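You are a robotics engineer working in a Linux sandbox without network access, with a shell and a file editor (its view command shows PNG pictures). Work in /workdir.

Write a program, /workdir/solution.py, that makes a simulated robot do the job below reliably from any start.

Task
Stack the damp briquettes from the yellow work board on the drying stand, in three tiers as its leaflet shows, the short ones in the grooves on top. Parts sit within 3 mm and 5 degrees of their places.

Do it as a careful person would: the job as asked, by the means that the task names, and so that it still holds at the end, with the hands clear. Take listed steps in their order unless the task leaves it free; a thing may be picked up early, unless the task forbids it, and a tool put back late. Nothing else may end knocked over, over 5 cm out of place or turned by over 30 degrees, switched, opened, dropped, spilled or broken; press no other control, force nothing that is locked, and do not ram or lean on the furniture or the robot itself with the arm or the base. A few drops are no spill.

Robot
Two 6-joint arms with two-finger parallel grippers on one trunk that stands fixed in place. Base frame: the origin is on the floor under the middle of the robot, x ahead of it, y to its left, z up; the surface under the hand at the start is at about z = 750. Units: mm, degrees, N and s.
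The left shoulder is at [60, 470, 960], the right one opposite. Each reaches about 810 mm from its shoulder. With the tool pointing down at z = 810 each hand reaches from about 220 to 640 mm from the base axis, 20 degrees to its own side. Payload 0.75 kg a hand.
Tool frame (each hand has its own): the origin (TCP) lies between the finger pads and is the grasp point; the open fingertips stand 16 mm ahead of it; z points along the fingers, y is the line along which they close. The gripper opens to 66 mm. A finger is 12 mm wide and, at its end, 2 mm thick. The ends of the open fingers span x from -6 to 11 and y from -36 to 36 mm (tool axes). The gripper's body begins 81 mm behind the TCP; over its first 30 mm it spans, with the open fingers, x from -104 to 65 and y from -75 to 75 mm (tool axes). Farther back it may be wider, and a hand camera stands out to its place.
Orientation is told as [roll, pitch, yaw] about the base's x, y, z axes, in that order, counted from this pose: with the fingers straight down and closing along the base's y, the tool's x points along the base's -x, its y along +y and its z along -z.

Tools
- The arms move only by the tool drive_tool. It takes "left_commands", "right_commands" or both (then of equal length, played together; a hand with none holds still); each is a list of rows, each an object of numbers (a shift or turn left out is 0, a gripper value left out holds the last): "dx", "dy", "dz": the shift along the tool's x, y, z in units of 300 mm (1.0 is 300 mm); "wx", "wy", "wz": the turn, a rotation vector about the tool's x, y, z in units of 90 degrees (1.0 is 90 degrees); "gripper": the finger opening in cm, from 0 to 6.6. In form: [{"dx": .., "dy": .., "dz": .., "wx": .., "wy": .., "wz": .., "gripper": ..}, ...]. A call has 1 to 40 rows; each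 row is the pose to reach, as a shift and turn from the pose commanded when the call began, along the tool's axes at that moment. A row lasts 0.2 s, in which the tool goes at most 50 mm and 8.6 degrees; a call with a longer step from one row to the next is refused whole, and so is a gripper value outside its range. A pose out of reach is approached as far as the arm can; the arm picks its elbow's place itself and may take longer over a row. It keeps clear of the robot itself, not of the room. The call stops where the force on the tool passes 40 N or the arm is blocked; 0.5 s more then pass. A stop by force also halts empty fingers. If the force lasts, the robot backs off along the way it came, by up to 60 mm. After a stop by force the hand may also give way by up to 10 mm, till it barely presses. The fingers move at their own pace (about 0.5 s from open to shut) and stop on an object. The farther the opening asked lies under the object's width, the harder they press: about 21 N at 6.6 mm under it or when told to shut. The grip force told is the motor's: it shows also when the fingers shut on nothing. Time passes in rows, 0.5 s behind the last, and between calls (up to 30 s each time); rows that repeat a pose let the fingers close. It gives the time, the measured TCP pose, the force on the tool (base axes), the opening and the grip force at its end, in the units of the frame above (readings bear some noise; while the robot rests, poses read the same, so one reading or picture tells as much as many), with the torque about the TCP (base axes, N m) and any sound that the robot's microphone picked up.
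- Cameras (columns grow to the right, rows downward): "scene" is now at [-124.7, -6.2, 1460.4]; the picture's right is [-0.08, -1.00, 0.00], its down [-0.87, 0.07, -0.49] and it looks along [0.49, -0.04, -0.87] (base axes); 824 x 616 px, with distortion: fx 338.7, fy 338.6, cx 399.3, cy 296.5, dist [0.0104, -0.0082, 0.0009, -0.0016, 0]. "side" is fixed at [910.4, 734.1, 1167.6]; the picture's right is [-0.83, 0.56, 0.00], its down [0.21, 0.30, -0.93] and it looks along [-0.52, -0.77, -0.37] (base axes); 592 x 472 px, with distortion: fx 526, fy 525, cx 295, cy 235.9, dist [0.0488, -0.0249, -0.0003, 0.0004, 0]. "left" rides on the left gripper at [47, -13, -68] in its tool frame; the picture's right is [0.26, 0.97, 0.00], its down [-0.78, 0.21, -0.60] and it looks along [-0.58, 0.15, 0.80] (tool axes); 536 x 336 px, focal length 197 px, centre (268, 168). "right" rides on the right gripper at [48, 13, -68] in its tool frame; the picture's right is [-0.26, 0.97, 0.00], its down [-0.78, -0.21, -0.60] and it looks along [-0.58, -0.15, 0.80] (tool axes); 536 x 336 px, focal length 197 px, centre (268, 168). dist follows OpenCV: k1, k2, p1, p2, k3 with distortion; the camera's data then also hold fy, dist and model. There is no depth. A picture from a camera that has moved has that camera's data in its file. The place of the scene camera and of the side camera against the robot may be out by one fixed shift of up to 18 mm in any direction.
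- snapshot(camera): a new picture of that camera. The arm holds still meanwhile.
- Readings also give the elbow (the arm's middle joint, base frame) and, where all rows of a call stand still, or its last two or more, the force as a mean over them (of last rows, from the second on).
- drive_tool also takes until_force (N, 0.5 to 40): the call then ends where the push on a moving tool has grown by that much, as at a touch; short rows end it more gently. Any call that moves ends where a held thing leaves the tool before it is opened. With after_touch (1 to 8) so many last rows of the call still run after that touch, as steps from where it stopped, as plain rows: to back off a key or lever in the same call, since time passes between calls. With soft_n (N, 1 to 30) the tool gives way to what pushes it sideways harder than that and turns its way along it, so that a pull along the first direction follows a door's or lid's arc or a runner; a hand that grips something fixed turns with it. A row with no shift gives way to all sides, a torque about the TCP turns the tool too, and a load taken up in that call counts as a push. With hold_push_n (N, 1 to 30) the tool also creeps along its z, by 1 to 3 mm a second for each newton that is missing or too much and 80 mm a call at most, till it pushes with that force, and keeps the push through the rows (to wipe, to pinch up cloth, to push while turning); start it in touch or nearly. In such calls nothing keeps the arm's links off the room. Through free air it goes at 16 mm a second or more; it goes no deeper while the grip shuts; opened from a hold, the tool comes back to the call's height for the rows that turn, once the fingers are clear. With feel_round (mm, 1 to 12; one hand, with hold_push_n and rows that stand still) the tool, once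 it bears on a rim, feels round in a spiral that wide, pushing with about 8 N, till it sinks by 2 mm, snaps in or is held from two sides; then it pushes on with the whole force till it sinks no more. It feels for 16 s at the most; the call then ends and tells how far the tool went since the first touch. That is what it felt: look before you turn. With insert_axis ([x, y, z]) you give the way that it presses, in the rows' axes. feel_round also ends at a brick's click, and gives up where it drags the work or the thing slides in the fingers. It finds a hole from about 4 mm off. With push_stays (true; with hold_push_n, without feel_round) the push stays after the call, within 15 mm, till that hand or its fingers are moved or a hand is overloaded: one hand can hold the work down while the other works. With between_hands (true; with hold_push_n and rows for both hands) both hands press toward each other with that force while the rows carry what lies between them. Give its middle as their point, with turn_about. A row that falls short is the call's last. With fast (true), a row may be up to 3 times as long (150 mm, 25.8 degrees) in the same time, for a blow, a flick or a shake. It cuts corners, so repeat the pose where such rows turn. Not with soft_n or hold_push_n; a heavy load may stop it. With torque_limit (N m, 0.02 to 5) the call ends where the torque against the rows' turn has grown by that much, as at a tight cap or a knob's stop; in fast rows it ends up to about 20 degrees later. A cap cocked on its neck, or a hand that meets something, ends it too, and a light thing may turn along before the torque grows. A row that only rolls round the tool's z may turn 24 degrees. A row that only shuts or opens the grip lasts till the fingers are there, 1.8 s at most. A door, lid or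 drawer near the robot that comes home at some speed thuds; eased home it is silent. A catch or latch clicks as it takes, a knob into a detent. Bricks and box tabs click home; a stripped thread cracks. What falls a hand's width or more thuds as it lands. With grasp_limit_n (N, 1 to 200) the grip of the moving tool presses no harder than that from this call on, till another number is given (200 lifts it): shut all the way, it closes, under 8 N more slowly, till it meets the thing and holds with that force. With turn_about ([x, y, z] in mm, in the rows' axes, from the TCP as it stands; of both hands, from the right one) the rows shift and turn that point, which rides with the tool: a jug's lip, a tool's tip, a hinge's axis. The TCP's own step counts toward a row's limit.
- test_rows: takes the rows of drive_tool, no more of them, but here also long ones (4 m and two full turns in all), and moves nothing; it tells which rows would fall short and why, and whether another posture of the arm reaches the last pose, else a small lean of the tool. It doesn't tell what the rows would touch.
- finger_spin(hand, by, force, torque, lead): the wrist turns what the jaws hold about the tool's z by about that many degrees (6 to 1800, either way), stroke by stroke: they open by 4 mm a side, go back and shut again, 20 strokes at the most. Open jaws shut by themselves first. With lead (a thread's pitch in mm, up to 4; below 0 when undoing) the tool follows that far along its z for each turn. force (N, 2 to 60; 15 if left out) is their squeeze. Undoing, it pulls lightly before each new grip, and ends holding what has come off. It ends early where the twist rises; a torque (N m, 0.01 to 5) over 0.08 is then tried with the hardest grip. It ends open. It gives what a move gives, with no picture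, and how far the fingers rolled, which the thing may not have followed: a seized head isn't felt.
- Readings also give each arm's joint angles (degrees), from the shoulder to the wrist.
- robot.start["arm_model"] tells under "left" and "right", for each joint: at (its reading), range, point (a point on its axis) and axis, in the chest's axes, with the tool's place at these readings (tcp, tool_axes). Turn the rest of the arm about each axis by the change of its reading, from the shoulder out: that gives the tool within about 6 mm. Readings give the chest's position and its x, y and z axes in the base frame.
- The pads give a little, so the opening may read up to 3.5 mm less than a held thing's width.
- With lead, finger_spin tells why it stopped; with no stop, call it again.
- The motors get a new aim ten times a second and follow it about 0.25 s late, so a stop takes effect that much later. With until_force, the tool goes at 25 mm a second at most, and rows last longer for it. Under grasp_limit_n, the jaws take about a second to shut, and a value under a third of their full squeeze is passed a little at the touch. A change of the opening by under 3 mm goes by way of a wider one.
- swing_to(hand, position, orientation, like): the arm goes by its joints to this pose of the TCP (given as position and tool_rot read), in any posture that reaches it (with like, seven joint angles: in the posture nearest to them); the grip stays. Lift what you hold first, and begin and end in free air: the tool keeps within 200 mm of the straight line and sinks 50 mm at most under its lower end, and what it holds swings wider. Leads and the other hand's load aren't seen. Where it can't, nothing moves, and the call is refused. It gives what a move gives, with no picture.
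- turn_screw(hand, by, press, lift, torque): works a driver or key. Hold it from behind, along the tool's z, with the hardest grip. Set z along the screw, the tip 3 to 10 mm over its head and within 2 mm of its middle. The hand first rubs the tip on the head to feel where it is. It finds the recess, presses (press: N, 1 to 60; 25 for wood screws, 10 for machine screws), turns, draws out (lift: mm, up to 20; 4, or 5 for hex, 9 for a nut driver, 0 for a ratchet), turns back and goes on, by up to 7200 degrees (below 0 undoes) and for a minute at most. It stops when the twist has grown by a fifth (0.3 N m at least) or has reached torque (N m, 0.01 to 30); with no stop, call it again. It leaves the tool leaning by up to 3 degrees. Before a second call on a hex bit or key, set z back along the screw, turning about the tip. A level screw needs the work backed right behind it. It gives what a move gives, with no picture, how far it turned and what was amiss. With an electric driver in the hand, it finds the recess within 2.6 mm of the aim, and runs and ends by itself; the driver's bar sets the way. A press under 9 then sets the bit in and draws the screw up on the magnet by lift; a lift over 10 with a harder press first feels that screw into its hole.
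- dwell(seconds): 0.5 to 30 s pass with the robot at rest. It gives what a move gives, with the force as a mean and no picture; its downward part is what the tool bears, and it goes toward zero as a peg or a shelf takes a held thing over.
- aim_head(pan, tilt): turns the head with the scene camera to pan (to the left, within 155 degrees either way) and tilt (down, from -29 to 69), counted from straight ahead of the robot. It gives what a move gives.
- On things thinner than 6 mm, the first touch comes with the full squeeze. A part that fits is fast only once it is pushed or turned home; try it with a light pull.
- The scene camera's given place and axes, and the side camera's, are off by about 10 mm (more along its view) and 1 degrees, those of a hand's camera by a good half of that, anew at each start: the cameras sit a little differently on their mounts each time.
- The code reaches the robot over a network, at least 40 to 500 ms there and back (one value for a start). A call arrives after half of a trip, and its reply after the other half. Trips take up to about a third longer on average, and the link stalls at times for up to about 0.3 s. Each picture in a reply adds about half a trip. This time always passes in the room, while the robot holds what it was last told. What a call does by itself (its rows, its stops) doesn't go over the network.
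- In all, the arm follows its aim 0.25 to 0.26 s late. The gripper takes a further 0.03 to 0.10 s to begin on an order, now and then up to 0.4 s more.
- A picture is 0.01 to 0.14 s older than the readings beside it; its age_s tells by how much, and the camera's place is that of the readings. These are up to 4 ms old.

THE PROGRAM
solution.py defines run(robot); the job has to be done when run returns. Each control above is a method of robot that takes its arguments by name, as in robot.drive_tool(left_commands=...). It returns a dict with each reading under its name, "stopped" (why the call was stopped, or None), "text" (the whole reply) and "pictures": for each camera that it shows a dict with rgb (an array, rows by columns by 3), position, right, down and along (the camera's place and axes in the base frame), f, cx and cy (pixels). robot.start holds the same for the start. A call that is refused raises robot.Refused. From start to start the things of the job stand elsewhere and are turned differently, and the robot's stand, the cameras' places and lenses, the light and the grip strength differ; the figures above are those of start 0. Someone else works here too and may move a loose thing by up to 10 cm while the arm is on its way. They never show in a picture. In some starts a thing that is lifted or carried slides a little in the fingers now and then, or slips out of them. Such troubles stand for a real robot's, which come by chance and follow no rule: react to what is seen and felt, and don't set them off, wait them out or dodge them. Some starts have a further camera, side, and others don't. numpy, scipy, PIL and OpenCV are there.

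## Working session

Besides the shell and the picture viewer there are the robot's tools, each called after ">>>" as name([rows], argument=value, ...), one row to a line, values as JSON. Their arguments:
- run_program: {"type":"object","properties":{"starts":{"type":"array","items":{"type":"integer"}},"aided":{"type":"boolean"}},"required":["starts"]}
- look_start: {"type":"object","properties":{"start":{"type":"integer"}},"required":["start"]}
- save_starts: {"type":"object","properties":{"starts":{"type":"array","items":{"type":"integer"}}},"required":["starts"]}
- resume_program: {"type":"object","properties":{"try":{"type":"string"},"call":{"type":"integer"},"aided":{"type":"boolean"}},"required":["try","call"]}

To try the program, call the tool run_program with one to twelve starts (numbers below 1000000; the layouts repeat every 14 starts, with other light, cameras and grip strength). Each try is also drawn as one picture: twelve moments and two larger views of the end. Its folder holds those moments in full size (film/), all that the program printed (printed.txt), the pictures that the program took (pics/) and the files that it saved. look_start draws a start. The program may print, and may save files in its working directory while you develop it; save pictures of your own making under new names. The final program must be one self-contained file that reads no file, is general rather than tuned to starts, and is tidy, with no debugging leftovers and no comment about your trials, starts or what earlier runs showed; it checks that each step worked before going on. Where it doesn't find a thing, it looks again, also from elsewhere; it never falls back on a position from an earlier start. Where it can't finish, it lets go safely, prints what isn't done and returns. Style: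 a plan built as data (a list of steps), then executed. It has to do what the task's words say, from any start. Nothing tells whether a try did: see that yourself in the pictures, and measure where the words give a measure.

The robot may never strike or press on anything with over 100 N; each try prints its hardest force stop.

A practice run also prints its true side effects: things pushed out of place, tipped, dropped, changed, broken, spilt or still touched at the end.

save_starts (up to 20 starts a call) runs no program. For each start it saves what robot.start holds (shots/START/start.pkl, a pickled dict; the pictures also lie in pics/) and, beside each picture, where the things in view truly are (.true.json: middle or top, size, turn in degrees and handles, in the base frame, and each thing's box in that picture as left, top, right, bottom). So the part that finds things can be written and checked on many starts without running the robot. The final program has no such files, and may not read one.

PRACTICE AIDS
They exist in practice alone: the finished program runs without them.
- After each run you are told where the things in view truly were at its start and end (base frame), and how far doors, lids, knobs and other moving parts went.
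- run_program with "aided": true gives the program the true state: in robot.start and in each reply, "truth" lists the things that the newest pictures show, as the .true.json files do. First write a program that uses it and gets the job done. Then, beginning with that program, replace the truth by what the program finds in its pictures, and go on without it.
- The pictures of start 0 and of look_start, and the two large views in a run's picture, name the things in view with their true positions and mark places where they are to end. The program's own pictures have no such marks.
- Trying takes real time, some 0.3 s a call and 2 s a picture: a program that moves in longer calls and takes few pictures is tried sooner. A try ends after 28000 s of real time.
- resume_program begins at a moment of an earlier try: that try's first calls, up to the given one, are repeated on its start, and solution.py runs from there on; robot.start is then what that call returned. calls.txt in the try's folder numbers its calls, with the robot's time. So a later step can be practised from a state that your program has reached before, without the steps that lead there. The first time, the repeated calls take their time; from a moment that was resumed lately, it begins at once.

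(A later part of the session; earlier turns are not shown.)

View /workdir/tmp/m1.png

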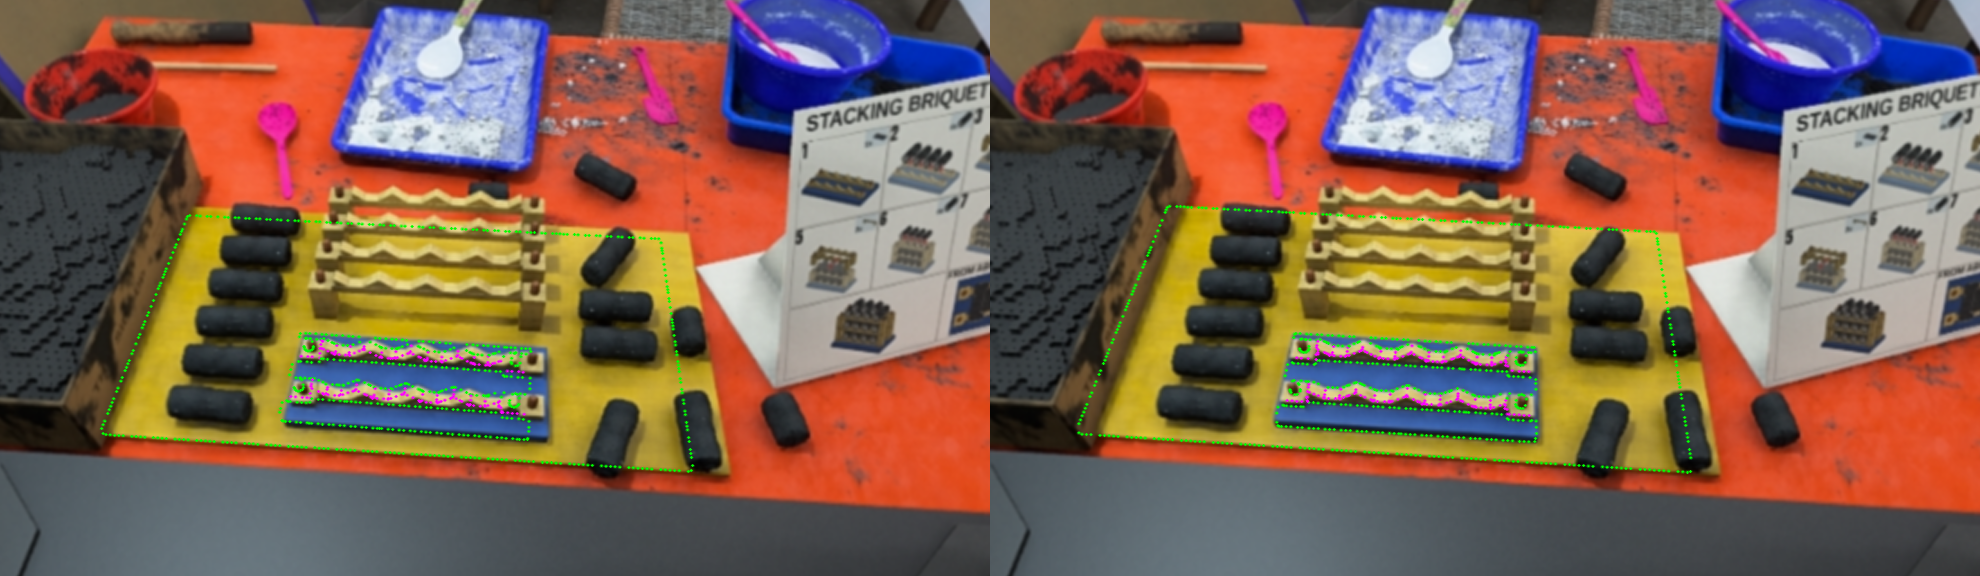

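```bash
cd /workdir/tmp; cat t8.py; cat ed.py; ls ../runs | tr '\n' ' '; du -sh ../runs; df -h /workdir | tail -1
```

```text
# survey test on first scene pictures of dev runs: t8.py run...
from lk import *
for run in sys.argv[1:]:
    D=load(run); st=int(run.split('start')[1])%14; t=time.time()
    v=View(picture(D,D['looks'][0]['call'])); w=World(v); TB=true_bodies(st); to_true=TB[0].pose@inverse(w.stand.pose); out=[]; used=[]
    for b in TB[3:]:
        c=[p for p in w.parts if p.shape is b.shape]; mid=b.shape.corners.mean(0)
        p=min(c,key=lambda p:size(apply(to_true@p.pose,mid)-apply(b.pose,mid))); d=size(apply(to_true@p.pose,mid)-apply(b.pose,mid))
        if d>6 or upright(p)!=upright(b): out.append('%s@%s off %.0f %s'%(b.shape.name[:4],b.at[:2].round(),d,upright(p)))
        else: used.append(p)
    rest=['%s%s %.0f/%.0f'%(p.shape.name[:2],apply(to_true,p.at)[:2].round(),100*p.support,p.seen) for p in w.parts if p not in used]
    print(run,[len(w.loose(s)) for s in (LONG,SHORT,RAIL)],'min %.2f'%min(p.support for p in used if p.shape is LONG),out,rest,'table %.0f'%apply(inverse(w.board.pose),w.table.at)[0],'%.0fs'%(time.time()-t),flush=True)
def sub(path,*pairs):
    path='/workdir/'+path; s=open(path).read()
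    for a,b in zip(pairs[::2],pairs[1::2]):
        assert a in s,(path,a)
        s=s.replace(a,b)
    open(path,'w').write(s)
def between(path,a,b,new):
    path='/workdir/'+path; s=open(path).read(); i=s.index(a); j=s.index(b,i) if b else len(s)
    open(path,'w').write(s[:i]+new+s[j:])
002_start9 003_start0 004_start0 005_start13 005_start2 005_start4 005_start7 005_start8 006_start0 006_start1 006_start10 006_start11 006_start12 006_start3 006_start5 006_start6 006_start9 007_start0 008_start0 008_start13 008_start4 008_start8 009_start14 009_start15 009_start17 009_start18 009_start20 009_start21 009_start24 009_start27 010_start27 011_start28 011_start29 011_start31 011_start32 011_start33 011_start35 011_start36 011_start37 011_start38 011_start41 012_start28 013_start28 014_start42 014_start43 014_start45 014_start46 014_start47 014_start49 014_start50 014_start51 014_start52 014_start53 014_start54 014_start55 015_start56 015_start57 015_start58 015_start59 015_start60 015_start61 015_start62 015_start63 015_start66 015_start67 015_start68 015_start69 016_start70 016_start71 016_start73 016_start74 016_start75 016_start77 016_start78 016_start79 016_start80 016_start81 016_start82 016_start83 6.5G	../runs
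/dev/vda        252G  7.9G   74G  10% /
```

```bash
cd /workdir; cat src/f_plan.py
```

```text
# ---------------------------------------------------------------- ways to hold a part

# The tool's pose in the part's frame and the fingers' widths, shut and open. Only a firm grip will do for stacking.
Grip = namedtuple("Grip", "pose width opening cost firm", defaults=[True])
PITCHES, ROLLS = range(-60, 61, 15), (0, -12, 12)
RELEASE_ROOM = 8.0                                 # how far the fingers open to let go
GRAZE = {BOARD: 2.2, TABLE: 2.2, RAIL: 2, LONG: 6, SHORT: 6}     # a finger may be aimed so far into these: they or it give


def grip_pose(point, axes, ahead):
    """The tool with the middle line of its fingers through a point, which lies so far ahead of the TCP."""
    return pose(point, axes @ DOWN) @ pose((-3.8, 0, -ahead))


def side_grips(shifts, cost=0.0):
    """Grips round a briquette. The shallower ones let the hand lean farther sideways, and so reach farther."""
    styles = [(roll, pitch, ahead, opening, extra + abs(roll) / 20) for roll in ROLLS for pitch in PITCHES
              for ahead, opening, extra in ((5, 48, 0), (9, 45, 1), (13, 42, 4))]
    styles += [(side * roll, pitch, ahead, 41, extra) for side in (-1, 1) for pitch in range(-24, 25, 6)
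               for roll, ahead, extra in ((10, 15, 12), (10, 17, 15), (6.5, 17.5, 16))]
    return [Grip(grip_pose(X * shift, turn(X, roll) @ turn(Y, pitch), ahead), 2 * RADIUS, opening,
                 cost + (pitch / 50) ** 2 + (shift / (17 if ahead < 15 else 8)) ** 2 + extra, ahead < 15)
            for shift in shifts for roll, pitch, ahead, opening, extra in styles]


def end_grips():
    """Grips on the two ends of a short briquette."""
    return [Grip(grip_pose(0 * X, turn(X, roll) @ turn(Z, 90), 6), 52, OPEN, 0) for roll in ROLLS]


def beam_grips():
    """Grips on a rail's beam: flat on a tooth, or, to reach farther, leaning on two edges in a notch."""
    flat = [Grip(grip_pose((shift, 0, 52), turn(Y, pitch), ahead), 14, opening, (pitch / 50) ** 2 + (shift / 35) ** 2 + extra)
            for shift in (-NOTCH_PITCH, 0, NOTCH_PITCH) for pitch in PITCHES
            for ahead, opening, extra in ((3, 32, 0), (7, 23, 4))]
    return flat + [Grip(grip_pose((shift, 0, 51), turn(X, roll) @ turn(Y, pitch), 2), 17.5, 40, 4 + (pitch / 50) ** 2, False)
                   for shift in (-NOTCH_PITCH / 2, NOTCH_PITCH / 2) for pitch in PITCHES[1:-1] for roll in (-36, 36)]


def leg_grips():
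    """Grips on a rail's leg from under the beam. With these a rail can be turned about its length."""
    return [Grip(grip_pose((PEG_AT, -np.sign(lean) * 3, 20), turn(X, lean) @ turn(Z, spin), 6), 26, 42, 8, False)
            for lean in (-135, -115, -90, -55, -45, 45, 55, 90, 115, 135) for spin in (-90, 90)]


GRIPS = {LONG: side_grips((-30, -15, 0, 15, 30)),
         SHORT: end_grips() + side_grips((0,), 3),
         RAIL: beam_grips() + leg_grips()}

# A briquette has twelve flat sides and must come to rest on one, so these turns leave it as it is. The first two, a rail.
TURNS = np.array([turned(Z, flip) @ turned(X, roll) for roll in (0, -30, 30, -60, 60) for flip in (0, 180)])
GROOVE_ROLL = 15     # rolled by half a side, a short one bears on its neighbours' edges and does not wedge them apart

# ---------------------------------------------------------------- keeping clear of things

FINGER_POINTS = np.vstack([np.linspace(s.corners[:4], s.corners[4:], 5).reshape(-1, 3) for s in FINGERS[1].solids[:2]]
                          + [[(x, y, z) for x in (-25, 22) for y in (10, 34) for z in (-55, -75)]])
HAND_BALLS = np.array([(x, y, -96, 19) for x in (-16, 16) for y in (-58, -29, 0, 29, 58)]
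                      + [(-83, 0, -108, 29), (-50, 0, -112, 25), (52, 0, -75, 26), (0, 0, -135, 36), (0, 0, -180, 42)])


def finger_points(tools, openings):
    points = FINGER_POINTS + Y * np.asarray(openings)[..., None, None] / 2
    return apply(tools, np.concatenate([points, points * (1, -1, 1)], -2))


def arm_balls(arm, joints):
    """Middles and radii of balls that cover the gripper's body and the arm, for each posture."""
    shoulder, elbow, wrist, _, _, tool = arm.calibration.links(joints)
    limbs = [np.linspace(a[:, :3, 3], b[:, :3, 3], 9, axis=1)[:, 1:] for a, b in ((shoulder, elbow), (elbow, wrist))]
    return np.concatenate([apply(tool, HAND_BALLS[:, :3]), *limbs], 1), np.r_[HAND_BALLS[:, 3], np.full(16, 36)]


def least_gaps(points, bodies, radii=0.0):
    """For each row of points, the least gap."""
    radii = np.broadcast_to(radii, points.shape[:2]).ravel()
    return gaps(points.reshape(-1, 3), bodies, radii, enough=25.0).reshape(points.shape[:2]).min(1)


def hand_points(arm, joints, opening):
    """Points on the fingers and on what they hold, for each posture."""
    tools = arm.calibration.forward(joints)
    held = [] if arm.held is None else [apply(tools @ arm.in_hand, arm.held.shape.probes)]
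    return np.concatenate([finger_points(tools, opening)] + held, 1)


def clearance(arm, joints, opening, bodies):
    """For each posture, how far the arm and what it holds are from these bodies."""
    middles, radii = arm_balls(arm, joints)
    return np.minimum(least_gaps(hand_points(arm, joints, opening), bodies), least_gaps(middles, bodies, radii))


def room_below(part, bodies):
    """How far a part could sink before it meets something."""
    drops, others = np.arange(400), [b for b in bodies if b is not part]
    return drops[np.argmax(least_gaps(apply(shifted(part.pose, -np.outer(drops, Z)), part.shape.probes), others) < 0)]


def strain(arm, joints):
    """How awkward postures are: endless beyond the joints' ranges."""
    _, _, elbow, roll, pitch, spin = np.moveaxis(joints, -1, 0)
    spare = arm.linkage.spare(joints)
    cost = (np.maximum(58 - elbow, 0) / 18) ** 2 + (np.maximum(35 - pitch, 0) / 12) ** 2
    cost += (np.maximum(8 - spare, 0) / 4) ** 2 + (roll / 70) ** 2 + (spin / 150) ** 2
    return np.where((spare > 1) & (elbow > STRAIGHTEST + 3) & (pitch > 14) & (np.abs(roll) < 110), cost, np.inf)


def squint(arm, tools):
    """How poorly the hand's camera looks down on the work from these poses."""
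    return (np.maximum(np.degrees(np.arccos(-(tools @ arm.mount)[:, 2, 2])) - 40, 0) / 12) ** 2


def wariness(arm, tools):
    """How much these poses resemble those that led to trouble."""
    scale = np.array([40, 40, 40, 30, 30, 30])
    return sum(3 * np.exp(-((step_between(T, tools) / scale) ** 2).sum(-1)) for T in arm.mishaps if len(tools))


def crowding(arm, tools, openings, bodies):
    """How cramped it is to come to each pose along the fingers. These may graze the ground or a loose part."""
    count, tools = len(tools), (tools[:, None] @ pose(np.outer([0, -12, -30, -60], Z))).reshape(-1, 4, 4)
    middles, radii = arm_balls(arm, arm.calibration.solve(tools))
    gap = least_gaps(middles, bodies, radii).reshape(count, -1).min(1)
    cost = np.where(gap > 4, np.maximum(14 - gap, 0) / 5, np.inf)
    points = finger_points(tools, np.repeat(openings, 4)).reshape(count, -1, 3)
    leasts = [-GRAZE.get(b.shape, -1) if b.place is None else 1 for b in bodies]
    for least in sorted(set(leasts)):
        left = np.isfinite(cost)
        gap = least_gaps(points[left], [b for b, its in zip(bodies, leasts) if its == least])
        cost[left] += np.where(gap > least, 0.6 * np.maximum(4 - gap, 0), np.inf)
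    return cost


def detours(arm, goal):
    """Pairs of postures to go by on the way to the goal: first straight above both ends, then anywhere near them."""
    def raised(joints, height):
        return arm.calibration.solve(shifted(arm.calibration.forward(joints), height * Z)) if height else joints

    for up, down in sorted(itertools.product((0, 30, 60, 100, 150, 210), repeat=2), key=sum):
        yield raised(arm.joints, up), raised(goal, down)
    rng = np.random.default_rng(0)
    for share in np.linspace(0.3, 1, 200):
        aside = rng.normal((0, -15, 0, 0, 10, 0), (15, 10, 10, 0, 10, 0), (2, 6)) * share * rng.integers(2, size=(2, 1))
        yield np.array([arm.joints, goal]) + aside


def route(arm, goal, bodies, opening, margin=14.0):
    """Postures that lead clear of everything to the goal posture, as low as may be."""
    best, best_lack = None, 6.0
    for first, second in detours(arm, goal):
        corners = np.array([arm.joints, first, second, goal])
        spare = arm.linkage.spare(corners)
        if corners[1:3, 4].min() < 10 or corners[1:3, 2].min() < STRAIGHTEST - 2 or spare.min() < min(3, *spare[::3]):
            continue
        path = arm.linkage.divide(corners, 18, 6)
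        gap, moves = clearance(arm, path, opening, bodies), np.diff(hand_points(arm, path, opening), axis=0)
        gone = np.r_[0, np.linalg.norm(moves, axis=-1).max(1).cumsum()]
        lack = (np.minimum(margin, np.minimum(gap[0] + gone / 8, gap[-1] + (gone[-1] - gone) / 8)) - gap).max()
        if lack < 1.5:
            return corners[1:]
        if lack < best_lack:
            best, best_lack = corners[1:], lack
    if best is None:
        raise Trouble(f"the {arm.name} arm has no free way")
    return best


def viewpoint(arm, point, distance, bodies):
    """An easy posture, well clear of everything, in which the hand's camera sees a point from about that distance."""
    aside = unit(np.cross(Z, arm.linkage.shoulder - point))
    leans, yaws, extras = np.mgrid[0:50:5, -90:91:30, 0:161:40].reshape(3, -1)
    tools = pose(point) @ turned(aside, leans) @ turned(Z, yaws) @ pose(np.outer(distance + extras, Z), DOWN)
    joints = arm.calibration.solve(tools)
    cost = strain(arm, joints) + (leans / 25) ** 2 + extras / 15
    cost[clearance(arm, joints, OPEN, bodies) < 24] = np.inf
    if not np.isfinite(cost.min()):
        raise Trouble(f"the {arm.name} hand's camera cannot be brought there")
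    return joints[cost.argmin()]


# ---------------------------------------------------------------- choosing part, hand, grip and stopovers

Hold = namedtuple("Hold", "arm grip turn target")     # the tool is at the target's pose @ turn @ grip.pose
STOPOVER_COST = 4.0


class Options:
    """What it costs to have each hand, with each grip and turn, at each of some resting poses."""

    def __init__(self, targets, ways, bodies, most_roll):
        self.targets, self.ways, self.bodies = targets, ways, bodies
        in_groove = any(t.shape is SHORT and t.place is not None for t in targets)
        self.turns = turned(X, GROOVE_ROLL * in_groove) @ TURNS[:2 + 4 * int(most_roll / 25)]
        self.grips = self.turns @ np.array([grip.pose for _, grip in ways])[:, None]
        self.openings = np.array([grip.opening for _, grip in ways])
        own = np.zeros(self.grips.shape[:2]) + np.array([grip.cost / 2 for _, grip in ways])[:, None]
        if most_roll:
            roll = np.degrees(np.arctan2(self.grips[..., 1, 2], -self.grips[..., 2, 2]))
            lowest = finger_points(self.grips, self.openings[:, None])[..., 2].min(-1)
            own += np.where((np.abs(roll) < most_roll) & (lowest > -RADIUS - GRAZE[BOARD]), (roll / 25) ** 2, np.inf)
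        self.cost = np.tile(own, (len(targets), 1, 1))
        self.cost[np.outer([t.place is not None for t in targets], [not grip.firm for _, grip in ways]) > 0] = np.inf
        for arm in {arm for arm, _ in ways}:
            its = np.isfinite(own) & self.ways_of(arm)
            for cost, target in zip(self.cost, targets):
                tools = target.pose @ self.grips[its]
                awkward = strain(arm, arm.calibration.solve(tools))
                cost[its] += wariness(arm, tools) + (awkward if target.place is None else 2 * awkward + squint(arm, tools))
        self.known, self.best = np.zeros(self.cost.shape, bool), self.cost.min(2)

    def ways_of(self, arm):
        return np.array([[a is arm] for a, _ in self.ways])

    def hold(self, target, way):
        return Hold(*self.ways[way], self.turns[self.cost[target, way].argmin()], self.targets[target])

    def confirm(self, target, way):
        """Whether the cost of a way is final. If not, add what it costs to get the hand in, also for the next best."""
        arm, body, cost, known = self.ways[way][0], self.targets[target], self.cost[target], self.known[target]
        if known[way, cost[way].argmin()]:
            return True
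        rank = np.where(self.ways_of(arm) & ~known, cost, np.inf)
        rank[way] -= 1000
        some = np.unravel_index(np.argsort(rank, axis=None)[:min(30, np.isfinite(rank).sum())], rank.shape)
        cost[some] += crowding(arm, body.pose @ self.grips[some], self.openings[some[0]],
                               [b for b in self.bodies if b is not body])
        known[some], self.best[target] = True, cost.min(1)
        return False


def cheapest_chain(sources, spots, places):
    """The holds of the cheapest way from a source to a place, with up to two stopovers, and its cost."""
    for _ in range(2000):
        to_go, onward = [places.best.min(0)], []
        for _ in range(2 if spots.targets else 0):
            onward.append((spots.best + to_go[-1]).min(1) + STOPOVER_COST)
            to_go.append(np.minimum(to_go[-1], (spots.best + onward[-1][:, None]).min(0)))
        totals = sources.best + to_go[-1]
        if not np.isfinite(totals.min()):
            break
        source, way = np.unravel_index(totals.argmin(), totals.shape)
        chain = [(sources, source, way)]
        for level in reversed(range(len(onward))):
            if to_go[level + 1][way] < to_go[level][way]:
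                spot = (spots.best[:, way] + onward[level]).argmin()
                chain.append((spots, spot, way))
                way = (spots.best[spot] + to_go[level]).argmin()
                chain.append((spots, spot, way))
        chain.append((places, places.best[:, way].argmin(), way))
        if all(options.confirm(target, way) for options, target, way in chain[-1:] + chain[:-1]):
            return [options.hold(target, way) for options, target, way in chain], totals.min()
    return None, np.inf


def free_spots(world, shape, bodies, lying=False):
    """Poses on the board where a part may be set down for a while."""
    x, y = BOARD_HALF - (25, 45)
    grid = np.mgrid[-x:x:9j, -y:y:15j, 0:1].reshape(3, -1).T
    stances = [pose(RADIUS * Z)] if shape is not RAIL else [ON_FEET, ON_SIDE] if lying else [ON_FEET]
    stances = [turned(Z, angle) @ T for T in stances for angle in range(0, 360 if T is ON_SIDE else 180, 30)]
    poses = (world.board.pose @ pose(grid)[:, None] @ np.array(stances)).reshape(-1, 4, 4)
    if shape is RAIL:
        poses = poses[world.over_board(apply(poses, shape.hull.corners), -8).all(1)]
    others = [b for b in bodies if b.shape not in (BOARD, TABLE)]
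    poses = poses[least_gaps(apply(poses, shape.probes[::3]), others) > 20]
    return [Body(shape, T) for T in poses]


def plan_transfer(world, arms, parts, targets, bodies):
    """The holds by which one of these parts gets to one of these targets, or None. A held part starts from the hand."""
    shape, holder = parts[0].shape, next((arm for arm in arms if arm.held is parts[0]), None)
    ways, rolls = [(arm, grip) for arm in arms for grip in GRIPS[shape]], shape is not RAIL
    if holder is not None:
        firm = holder.grip_used.firm or (holder.grip_used.firm is not None and holder.width < 14.5)
        ways.append((holder, Grip(inverse(holder.in_hand), holder.width, holder.width + RELEASE_ROOM, 0, firm)))
    sources = Options(parts, ways, bodies, 55 * rolls)
    if holder is not None:
        sources.best[0] = np.r_[np.full(len(ways) - 1, np.inf), 0]
        sources.known[:] = True
    bodies = [b for b in bodies if len(parts) > 1 or b is not parts[0]]
    ends = Options(targets, ways, bodies, 35 * rolls)
    chain, cost = cheapest_chain(sources, Options([], ways, bodies, 0), ends)
    if cost > STOPOVER_COST + 3:
        spots = free_spots(world, shape, bodies, lying=not all(map(upright, parts)))
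        chain, cost = cheapest_chain(sources, Options(spots, ways, bodies, 33 * rolls), ends)
    return chain
```

```bash
cd /workdir; cat src/d_arm.py; cat src/a_geom.py | head -70
```

```text
# ---------------------------------------------------------------- an arm's kinematics, and the errors of its readings

STRAIGHTEST = 16.0     # the elbow stays bent by at least this much
JOINT_AXES = np.array([Z, Y, Y, Z, Y, Z])


class Linkage:
    """Waist, shoulder, elbow and a three-joint wrist. With all joints at zero the arm would point straight up."""

    def __init__(self, start, hand):
        model = start["arm_model"][hand]
        real = [i for i, axis in enumerate(model["axis"]) if any(axis)]
        chest = pose(start["chest position"], np.array(start["chest axes"], float).T)
        _, self.shoulder, elbow, _, wrist, _ = apply(chest, np.array(model["point"])[real])
        tool = chest @ pose(model["tcp"], np.array(model["tool_axes"]).T)
        self.upper, self.fore, self.hand = size(elbow - self.shoulder), size(wrist - elbow), size(tool[:3, 3] - wrist)
        zeros = (self.solve(tool) - np.array(model["at"])[real]) * JOINT_AXES[:, 1]
        self.low, self.high = np.array(model["range"])[real].T + zeros

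    def links(self, joints):
        """The pose of the far end of each link. The last one is the tool's."""
        T, links = pose(self.shoulder), []
        for k, length in enumerate((0, self.upper, self.fore, 0, 0, self.hand)):
            T = T @ turned(JOINT_AXES[k], joints[..., k]) @ pose(length * Z)
            links.append(T)
        return links

    def forward(self, joints):
        return self.links(joints)[-1]

    def solve(self, T, straightest=0.0):
        """The joints for a pose of the tool. Where that is too far, the wrist stops short of it."""
        x, y, z = np.moveaxis(T[..., :3, 3] - self.hand * T[..., :3, 2] - self.shoulder, -1, 0)
        cosine = (x * x + y * y + z * z - self.upper ** 2 - self.fore ** 2) / (2 * self.upper * self.fore)
        waist, elbow = np.arctan2(y, x), np.arccos(np.clip(cosine, -1, np.cos(np.radians(straightest))))
        shoulder = (np.arctan2(np.hypot(x, y), z)
                    - np.arctan2(self.fore * np.sin(elbow), self.upper + self.fore * np.cos(elbow)))
        M = turn(Y, -np.degrees(shoulder + elbow)) @ turn(Z, -np.degrees(waist)) @ T[..., :3, :3]
        wrist = (np.arctan2(M[..., 1, 2], M[..., 0, 2]), np.arccos(np.clip(M[..., 2, 2], -1, 1)),
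                 np.arctan2(M[..., 2, 1], -M[..., 2, 0]))
        return np.degrees(np.stack([waist, shoulder, elbow, *wrist], -1))

    def spare(self, joints):
        """How far the joint nearest to an end of its range is from that end."""
        return np.minimum(joints - self.low, self.high - joints).min(-1)

    @staticmethod
    def loads(joints):
        """How hard gravity turns each joint, as a share of the most that it could."""
        _, shoulder, elbow, roll, pitch, _ = np.moveaxis(np.radians(joints), -1, 0)
        out, up = np.sin(shoulder + elbow), np.cos(shoulder + elbow)
        return np.stack([0 * out, (np.sin(shoulder) + out) / 2, out, -out * np.sin(roll) * np.sin(pitch),
                         out * np.cos(roll) * np.cos(pitch) + up * np.sin(pitch), 0 * out], -1)

    def divide(self, corners, mm, degrees):
        """Postures from the first to the last of these, in steps of the tool no longer than that."""
        path = [corners[0]]
        for a, b in zip(corners[:-1], corners[1:]):
            tools = self.forward(np.linspace(a, b, 9))
            steps = np.linalg.norm(step_between(tools[:-1], tools[1:]).reshape(-1, 2, 3), axis=-1)
            path += list(np.linspace(a, b, 2 + int(8 * (steps / (mm, degrees)).max()))[1:])


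class Calibration:
    """Where the tool truly is in the world for given joint readings, learnt from pictures by a Kalman filter."""

    SPREAD = np.array([0.7, 0.7, 0.5, 1.6, 1.8, 2.6,       # the joints' zeros
                       0.0, 0.3, 0.9, 1.1, 1.0, 0.0,       # how far they give under load
                       15., 15., 6.0, 0.5, 0.5, 1.0,       # the robot against the world frame, about MIDDLE
                       0.8, 0.8, 0.8, 0.3, 0.3, 0.3,       # the tool against the wrist
                       0.9, 0.9, 0.9, 0.2, 0.2, 0.2])      # the rest, which holds only nearby
    MIDDLE = pose((400, 0, BOARD_TOP))

    def __init__(self, linkage):
        self.linkage, self.errors, self.doubt = linkage, np.zeros(30), np.diag(self.SPREAD ** 2)

    def split(self, errors):
        zeros, give, base, hand, rest = np.split(errors, 5, -1)
        return zeros, give, self.MIDDLE @ step_pose(base) @ inverse(self.MIDDLE), step_pose(hand + rest)

    def links(self, joints, errors=None):
        zeros, give, base, hand = self.split(self.errors if errors is None else errors)
        links = [base @ T for T in self.linkage.links(joints + zeros + give * self.linkage.loads(joints))]
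        return links[:-1] + [links[-1] @ hand]

    def forward(self, joints, errors=None):
        return self.links(joints, errors)[-1]

    def solve(self, T):
        zeros, give, base, hand = self.split(self.errors)
        bent = self.linkage.solve(inverse(base) @ T @ inverse(hand), STRAIGHTEST + zeros[2] + give[2]) - zeros
        return bent - give * self.linkage.loads(bent - give * self.linkage.loads(bent))

    def rates(self, joints):
        """How the tool steps along its own axes for a unit of each error."""
        nudged = self.forward(joints, self.errors + np.eye(30) * 1e-3)
        return step_of(inverse(self.forward(joints)) @ nudged).T / 1e-3

    def tool_doubt(self, joints):
        rates = self.rates(joints)
        return rates @ self.doubt @ rates.T

    def correct(self, joints, step, doubt_left):
        """Take in that the tool was seen that step away from where it was believed to be."""
        before = self.tool_doubt(joints)
        gain = self.doubt @ self.rates(joints).T @ inverse(before)
        self.errors = self.errors + gain @ step
        self.doubt = self.doubt - gain @ (before - doubt_left) @ gain.T

    def age(self, mm):
        """The tool has gone so far, and what held nearby fades."""
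        keep = np.r_[np.ones(24), np.full(6, np.exp(-mm / 300))]
        fresh = 1 - keep ** 2 + np.r_[np.zeros(24), np.full(6, 0.05)]
        self.errors, self.doubt = self.errors * keep, self.doubt * np.outer(keep, keep) + np.diag(fresh * self.SPREAD ** 2)


# ---------------------------------------------------------------- driving an arm

ROW_KEYS, ROW_UNITS = ("dx", "dy", "dz", "wx", "wy", "wz"), np.array([300, 300, 300, 90, 90, 90])
OPEN = 66.0
# A joint's reading less its aim, after turning forward and after turning back: unloaded, and the rise at full load.
LAGS = np.array([[-0.15, -0.25, -0.3, -0.15, -0.2, -0.15], [0.15, -0.1, 0.25, 0.15, 0.2, 0.15]])
SAGS = np.array([[0, 0.8, 0.4, 0.5, 0.25, 0], [0, 2.7, 0.6, 0.5, 0.25, 0]])
LAG_SPREAD = np.array([0.3, 0.8, 0.7, 0.6, 0.6, 0.5])


class Arm:
    """One arm, with its camera and what it holds. Friction is met by aiming each joint past its goal."""

    def __init__(self, robot, name):
        self.robot, self.name = robot, name
        self.linkage = Linkage(robot.start, name)
        self.calibration = Calibration(self.linkage)
        self.lags = LAGS.copy()
        self.held = self.in_hand = self.grip_used = self.grain = self.joints = None
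        self.mishaps = []     # poses of the tool that led to trouble
        self.read(robot.start)
        self.aim = self.linkage.forward(self.joints)
        self.mount = inverse(self.aim) @ View(robot.start["pictures"][name]).pose

    @property
    def tool(self):
        return self.calibration.forward(self.joints)

    def fingers(self):
        return [Body(FINGERS[side], self.tool @ pose(Y * side * self.width / 2)) for side in (-1, 1)]

    def read(self, reply):
        axes = Rotation.from_euler("xyz", reply[self.name + "_tool_rot"], degrees=True).as_matrix() @ DOWN
        reading = pose(reply[self.name + "_position"], axes)
        if self.joints is not None:
            step = step_between(self.linkage.forward(self.joints), reading)
            self.calibration.age(size(step[:3]) + 3 * size(step[3:]))
        self.joints, self.width = self.linkage.solve(reading), reply[self.name + "_gripper_width"]
        if self.held is not None:
            self.held.pose = self.tool @ self.in_hand
            if self.width < 5:
                self.held = None

    def send(self, aims, opening=None, **options):
        """Run through these poses, given as the robot would read them. Tells why it was stopped, if it was."""
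        rows = [dict(zip(ROW_KEYS, map(float, step / ROW_UNITS))) for step in step_of(inverse(self.aim) @ aims)]
        if opening is not None:
            rows[0]["gripper"] = min(opening, OPEN) / 10
        reply = self.robot.drive_tool(**{self.name + "_commands": rows}, **options)
        self.aim = aims[-1]
        self.read(reply)
        return reply["stopped"]

    def aim_for(self, joints, sense=0):
        """What to aim at so that the joints come to rest there, turning forward (1), back (-1) or left at ease (0)."""
        forward, back = self.lags + SAGS * self.linkage.loads(joints)
        return joints - (forward + back) / 2 - sense * (forward - back) / 2

    def take_aim(self):
        """Make the pose that the robot commands known again. Only for free air."""
        aim = self.linkage.forward(self.aim_for(self.joints))
        angles = Rotation.from_matrix(aim[:3, :3] @ DOWN).as_euler("xyz", degrees=True)
        with contextlib.suppress(self.robot.Refused):
            self.read(self.robot.swing_to(hand=self.name, position=aim[:3, 3].tolist(), orientation=angles.tolist()))
            self.aim = aim

    def follow(self, aims, opening=None, **options):
        """Run through these aims for the joints. After a stop, rise clear and give up."""
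        aims, held = self.linkage.divide([self.linkage.solve(self.aim), *aims], 48, 8.3)[1:], self.held
        for part in np.array_split(aims, 1 + len(aims) // 21):
            stopped = self.send(self.linkage.forward(part), opening, **options)
            stopped = stopped or (self.held is not held and "its fingers are empty")
            if stopped:
                self.aim = self.linkage.forward(self.joints)
                self.send(shifted(self.aim, np.outer([25, 50], Z)))
                self.take_aim()
                raise Trouble(f"the {self.name} arm was stopped: {stopped}")

    def drive(self, path, opening=None, free=True):
        """Lead the joints through these postures. In free air, learn how far they lag behind their aims."""
        path = np.clip(path, self.linkage.low + 1, self.linkage.high - 1)
        steps = np.diff([self.joints, *path], axis=0)
        if np.abs(steps).max() > 45:
            raise Trouble(f"the {self.name} wrist would flip over")
        sense, aims = np.zeros(6), []
        for joints, step in zip(path, steps):
            sense = np.where(np.abs(step) > 0.01, np.sign(step), sense)
            aims.append(self.aim_for(joints, sense))
        self.follow(aims + aims[-1:], opening)
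        if np.abs(self.joints - path[-1]).max() > 5:
            self.take_aim()
            raise Trouble(f"the {self.name} arm did not get where it was sent")
        if free:
            surprise = (self.joints - path[-1]) * np.abs(sense)
            self.lags += surprise * np.where([sense > 0, sense < 0], 0.35, 0.1)
            self.lags = self.lags.clip(LAGS - LAG_SPREAD, LAGS + LAG_SPREAD)

    def travel(self, corners, opening=None):
        """Go through these postures, easing off at the end."""
        path = self.linkage.divide([self.joints, *corners], 42, 7.5)
        self.drive([*path[1:-1], *(path[-1] + (path[-2] - path[-1]) * share for share in (0.35, 0.08, 0))], opening)

    def glide(self, T, pace=10.0, free=True):
        """Go to a pose in a straight line, pace mm a row."""
        here = self.tool
        step = step_of(inverse(here) @ T)
        rows = 1 + int(max(size(step[:3]), 3 * size(step[3:])) / pace)
        shares = np.r_[np.arange(1, rows), rows - 0.25, rows] / rows
        self.drive(self.calibration.solve(here @ step_pose(np.outer(shares, step))), free=free)

    def settle(self, T, tolerance, tries=3):
        """Trim the pose till it is within the tolerance of T, sparing the joints with most friction."""
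        for _ in range(tries):
            miss = step_between(self.tool, T) / tolerance
            if np.abs(miss).max() <= 1:
                return
            ease = np.array([1.0, 0.4, 0.4, 1.0, 1.0, 1.0])
            nudged = self.calibration.forward(self.joints + np.diag(ease) * 1e-3)
            rates = (step_between(self.tool, nudged) / 1e-3 / tolerance).T
            change = ease * np.linalg.solve(rates.T @ rates + 0.5 * np.eye(6), rates.T @ miss)
            self.drive([self.joints + np.where(np.abs(change) > 0.025, change, 0)])

    def grip(self, opening, force=200):
        """Move the fingers, with the joints left at ease."""
        self.follow([self.aim_for(self.joints)] * (3 if opening else 6), opening, grasp_limit_n=force)

    def snapshot(self):
        view = View(self.robot.snapshot(camera=self.name)["pictures"][self.name])
        view.pose = self.tool @ self.mount
        return view
import contextlib
import itertools
from collections import namedtuple

import cv2
import numpy as np
from scipy.spatial.transform import Rotation


class Trouble(Exception):
    """Something did not work out."""


class Slid(Trouble):
    """A held part may have slid in the fingers, and has to be set down and gripped anew."""


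# ---------------------------------------------------------------- poses (4 x 4, or arrays of them; mm and degrees)

X, Y, Z = np.eye(3)
DOWN = np.diag([-1.0, 1.0, -1.0])     # the tool's axes with the fingers straight down


def pose(position=(0, 0, 0), axes=np.eye(3)):
    position = np.asarray(position, float)
    T = np.zeros(np.broadcast_shapes(position.shape[:-1], axes.shape[:-2]) + (4, 4))
    T[..., :3, :3], T[..., :3, 3], T[..., 3, 3] = axes, position, 1
    return T


def turn(axis, degrees):
    vector = np.asarray(axis, float) * np.asarray(degrees, float)[..., None]
    return Rotation.from_rotvec(vector.reshape(-1, 3), degrees=True).as_matrix().reshape(*vector.shape, 3)


def turned(axis, degrees):
    return pose(axes=turn(axis, degrees))


def turn_of(axes):
    """The rotation vector of a rotation matrix, in degrees."""
    return Rotation.from_matrix(axes.reshape(-1, 3, 3)).as_rotvec(degrees=True).reshape(axes.shape[:-1])


def inverse(T):
    return np.linalg.inv(T)


def apply(T, points):
    shift = T[:3, 3] if T.ndim == 2 else T[..., None, :3, 3]
    return np.asarray(points, float) @ np.swapaxes(T[..., :3, :3], -1, -2) + shift


def shifted(T, by):
    return pose(T[..., :3, 3] + by, T[..., :3, :3])


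def step_pose(step):
    """The pose of a step: a shift in mm and a rotation vector in degrees."""
    return pose(step[..., :3], turn(step[..., 3:], 1))


def step_of(T):
    return np.concatenate([T[..., :3, 3], turn_of(T[..., :3, :3])], -1)


def step_between(A, B):
    """The step from pose A to pose B, along the world's axes."""
    return step_of(pose(B[..., :3, 3] - A[..., :3, 3], B[..., :3, :3] @ np.swapaxes(A[..., :3, :3], -1, -2)))
```

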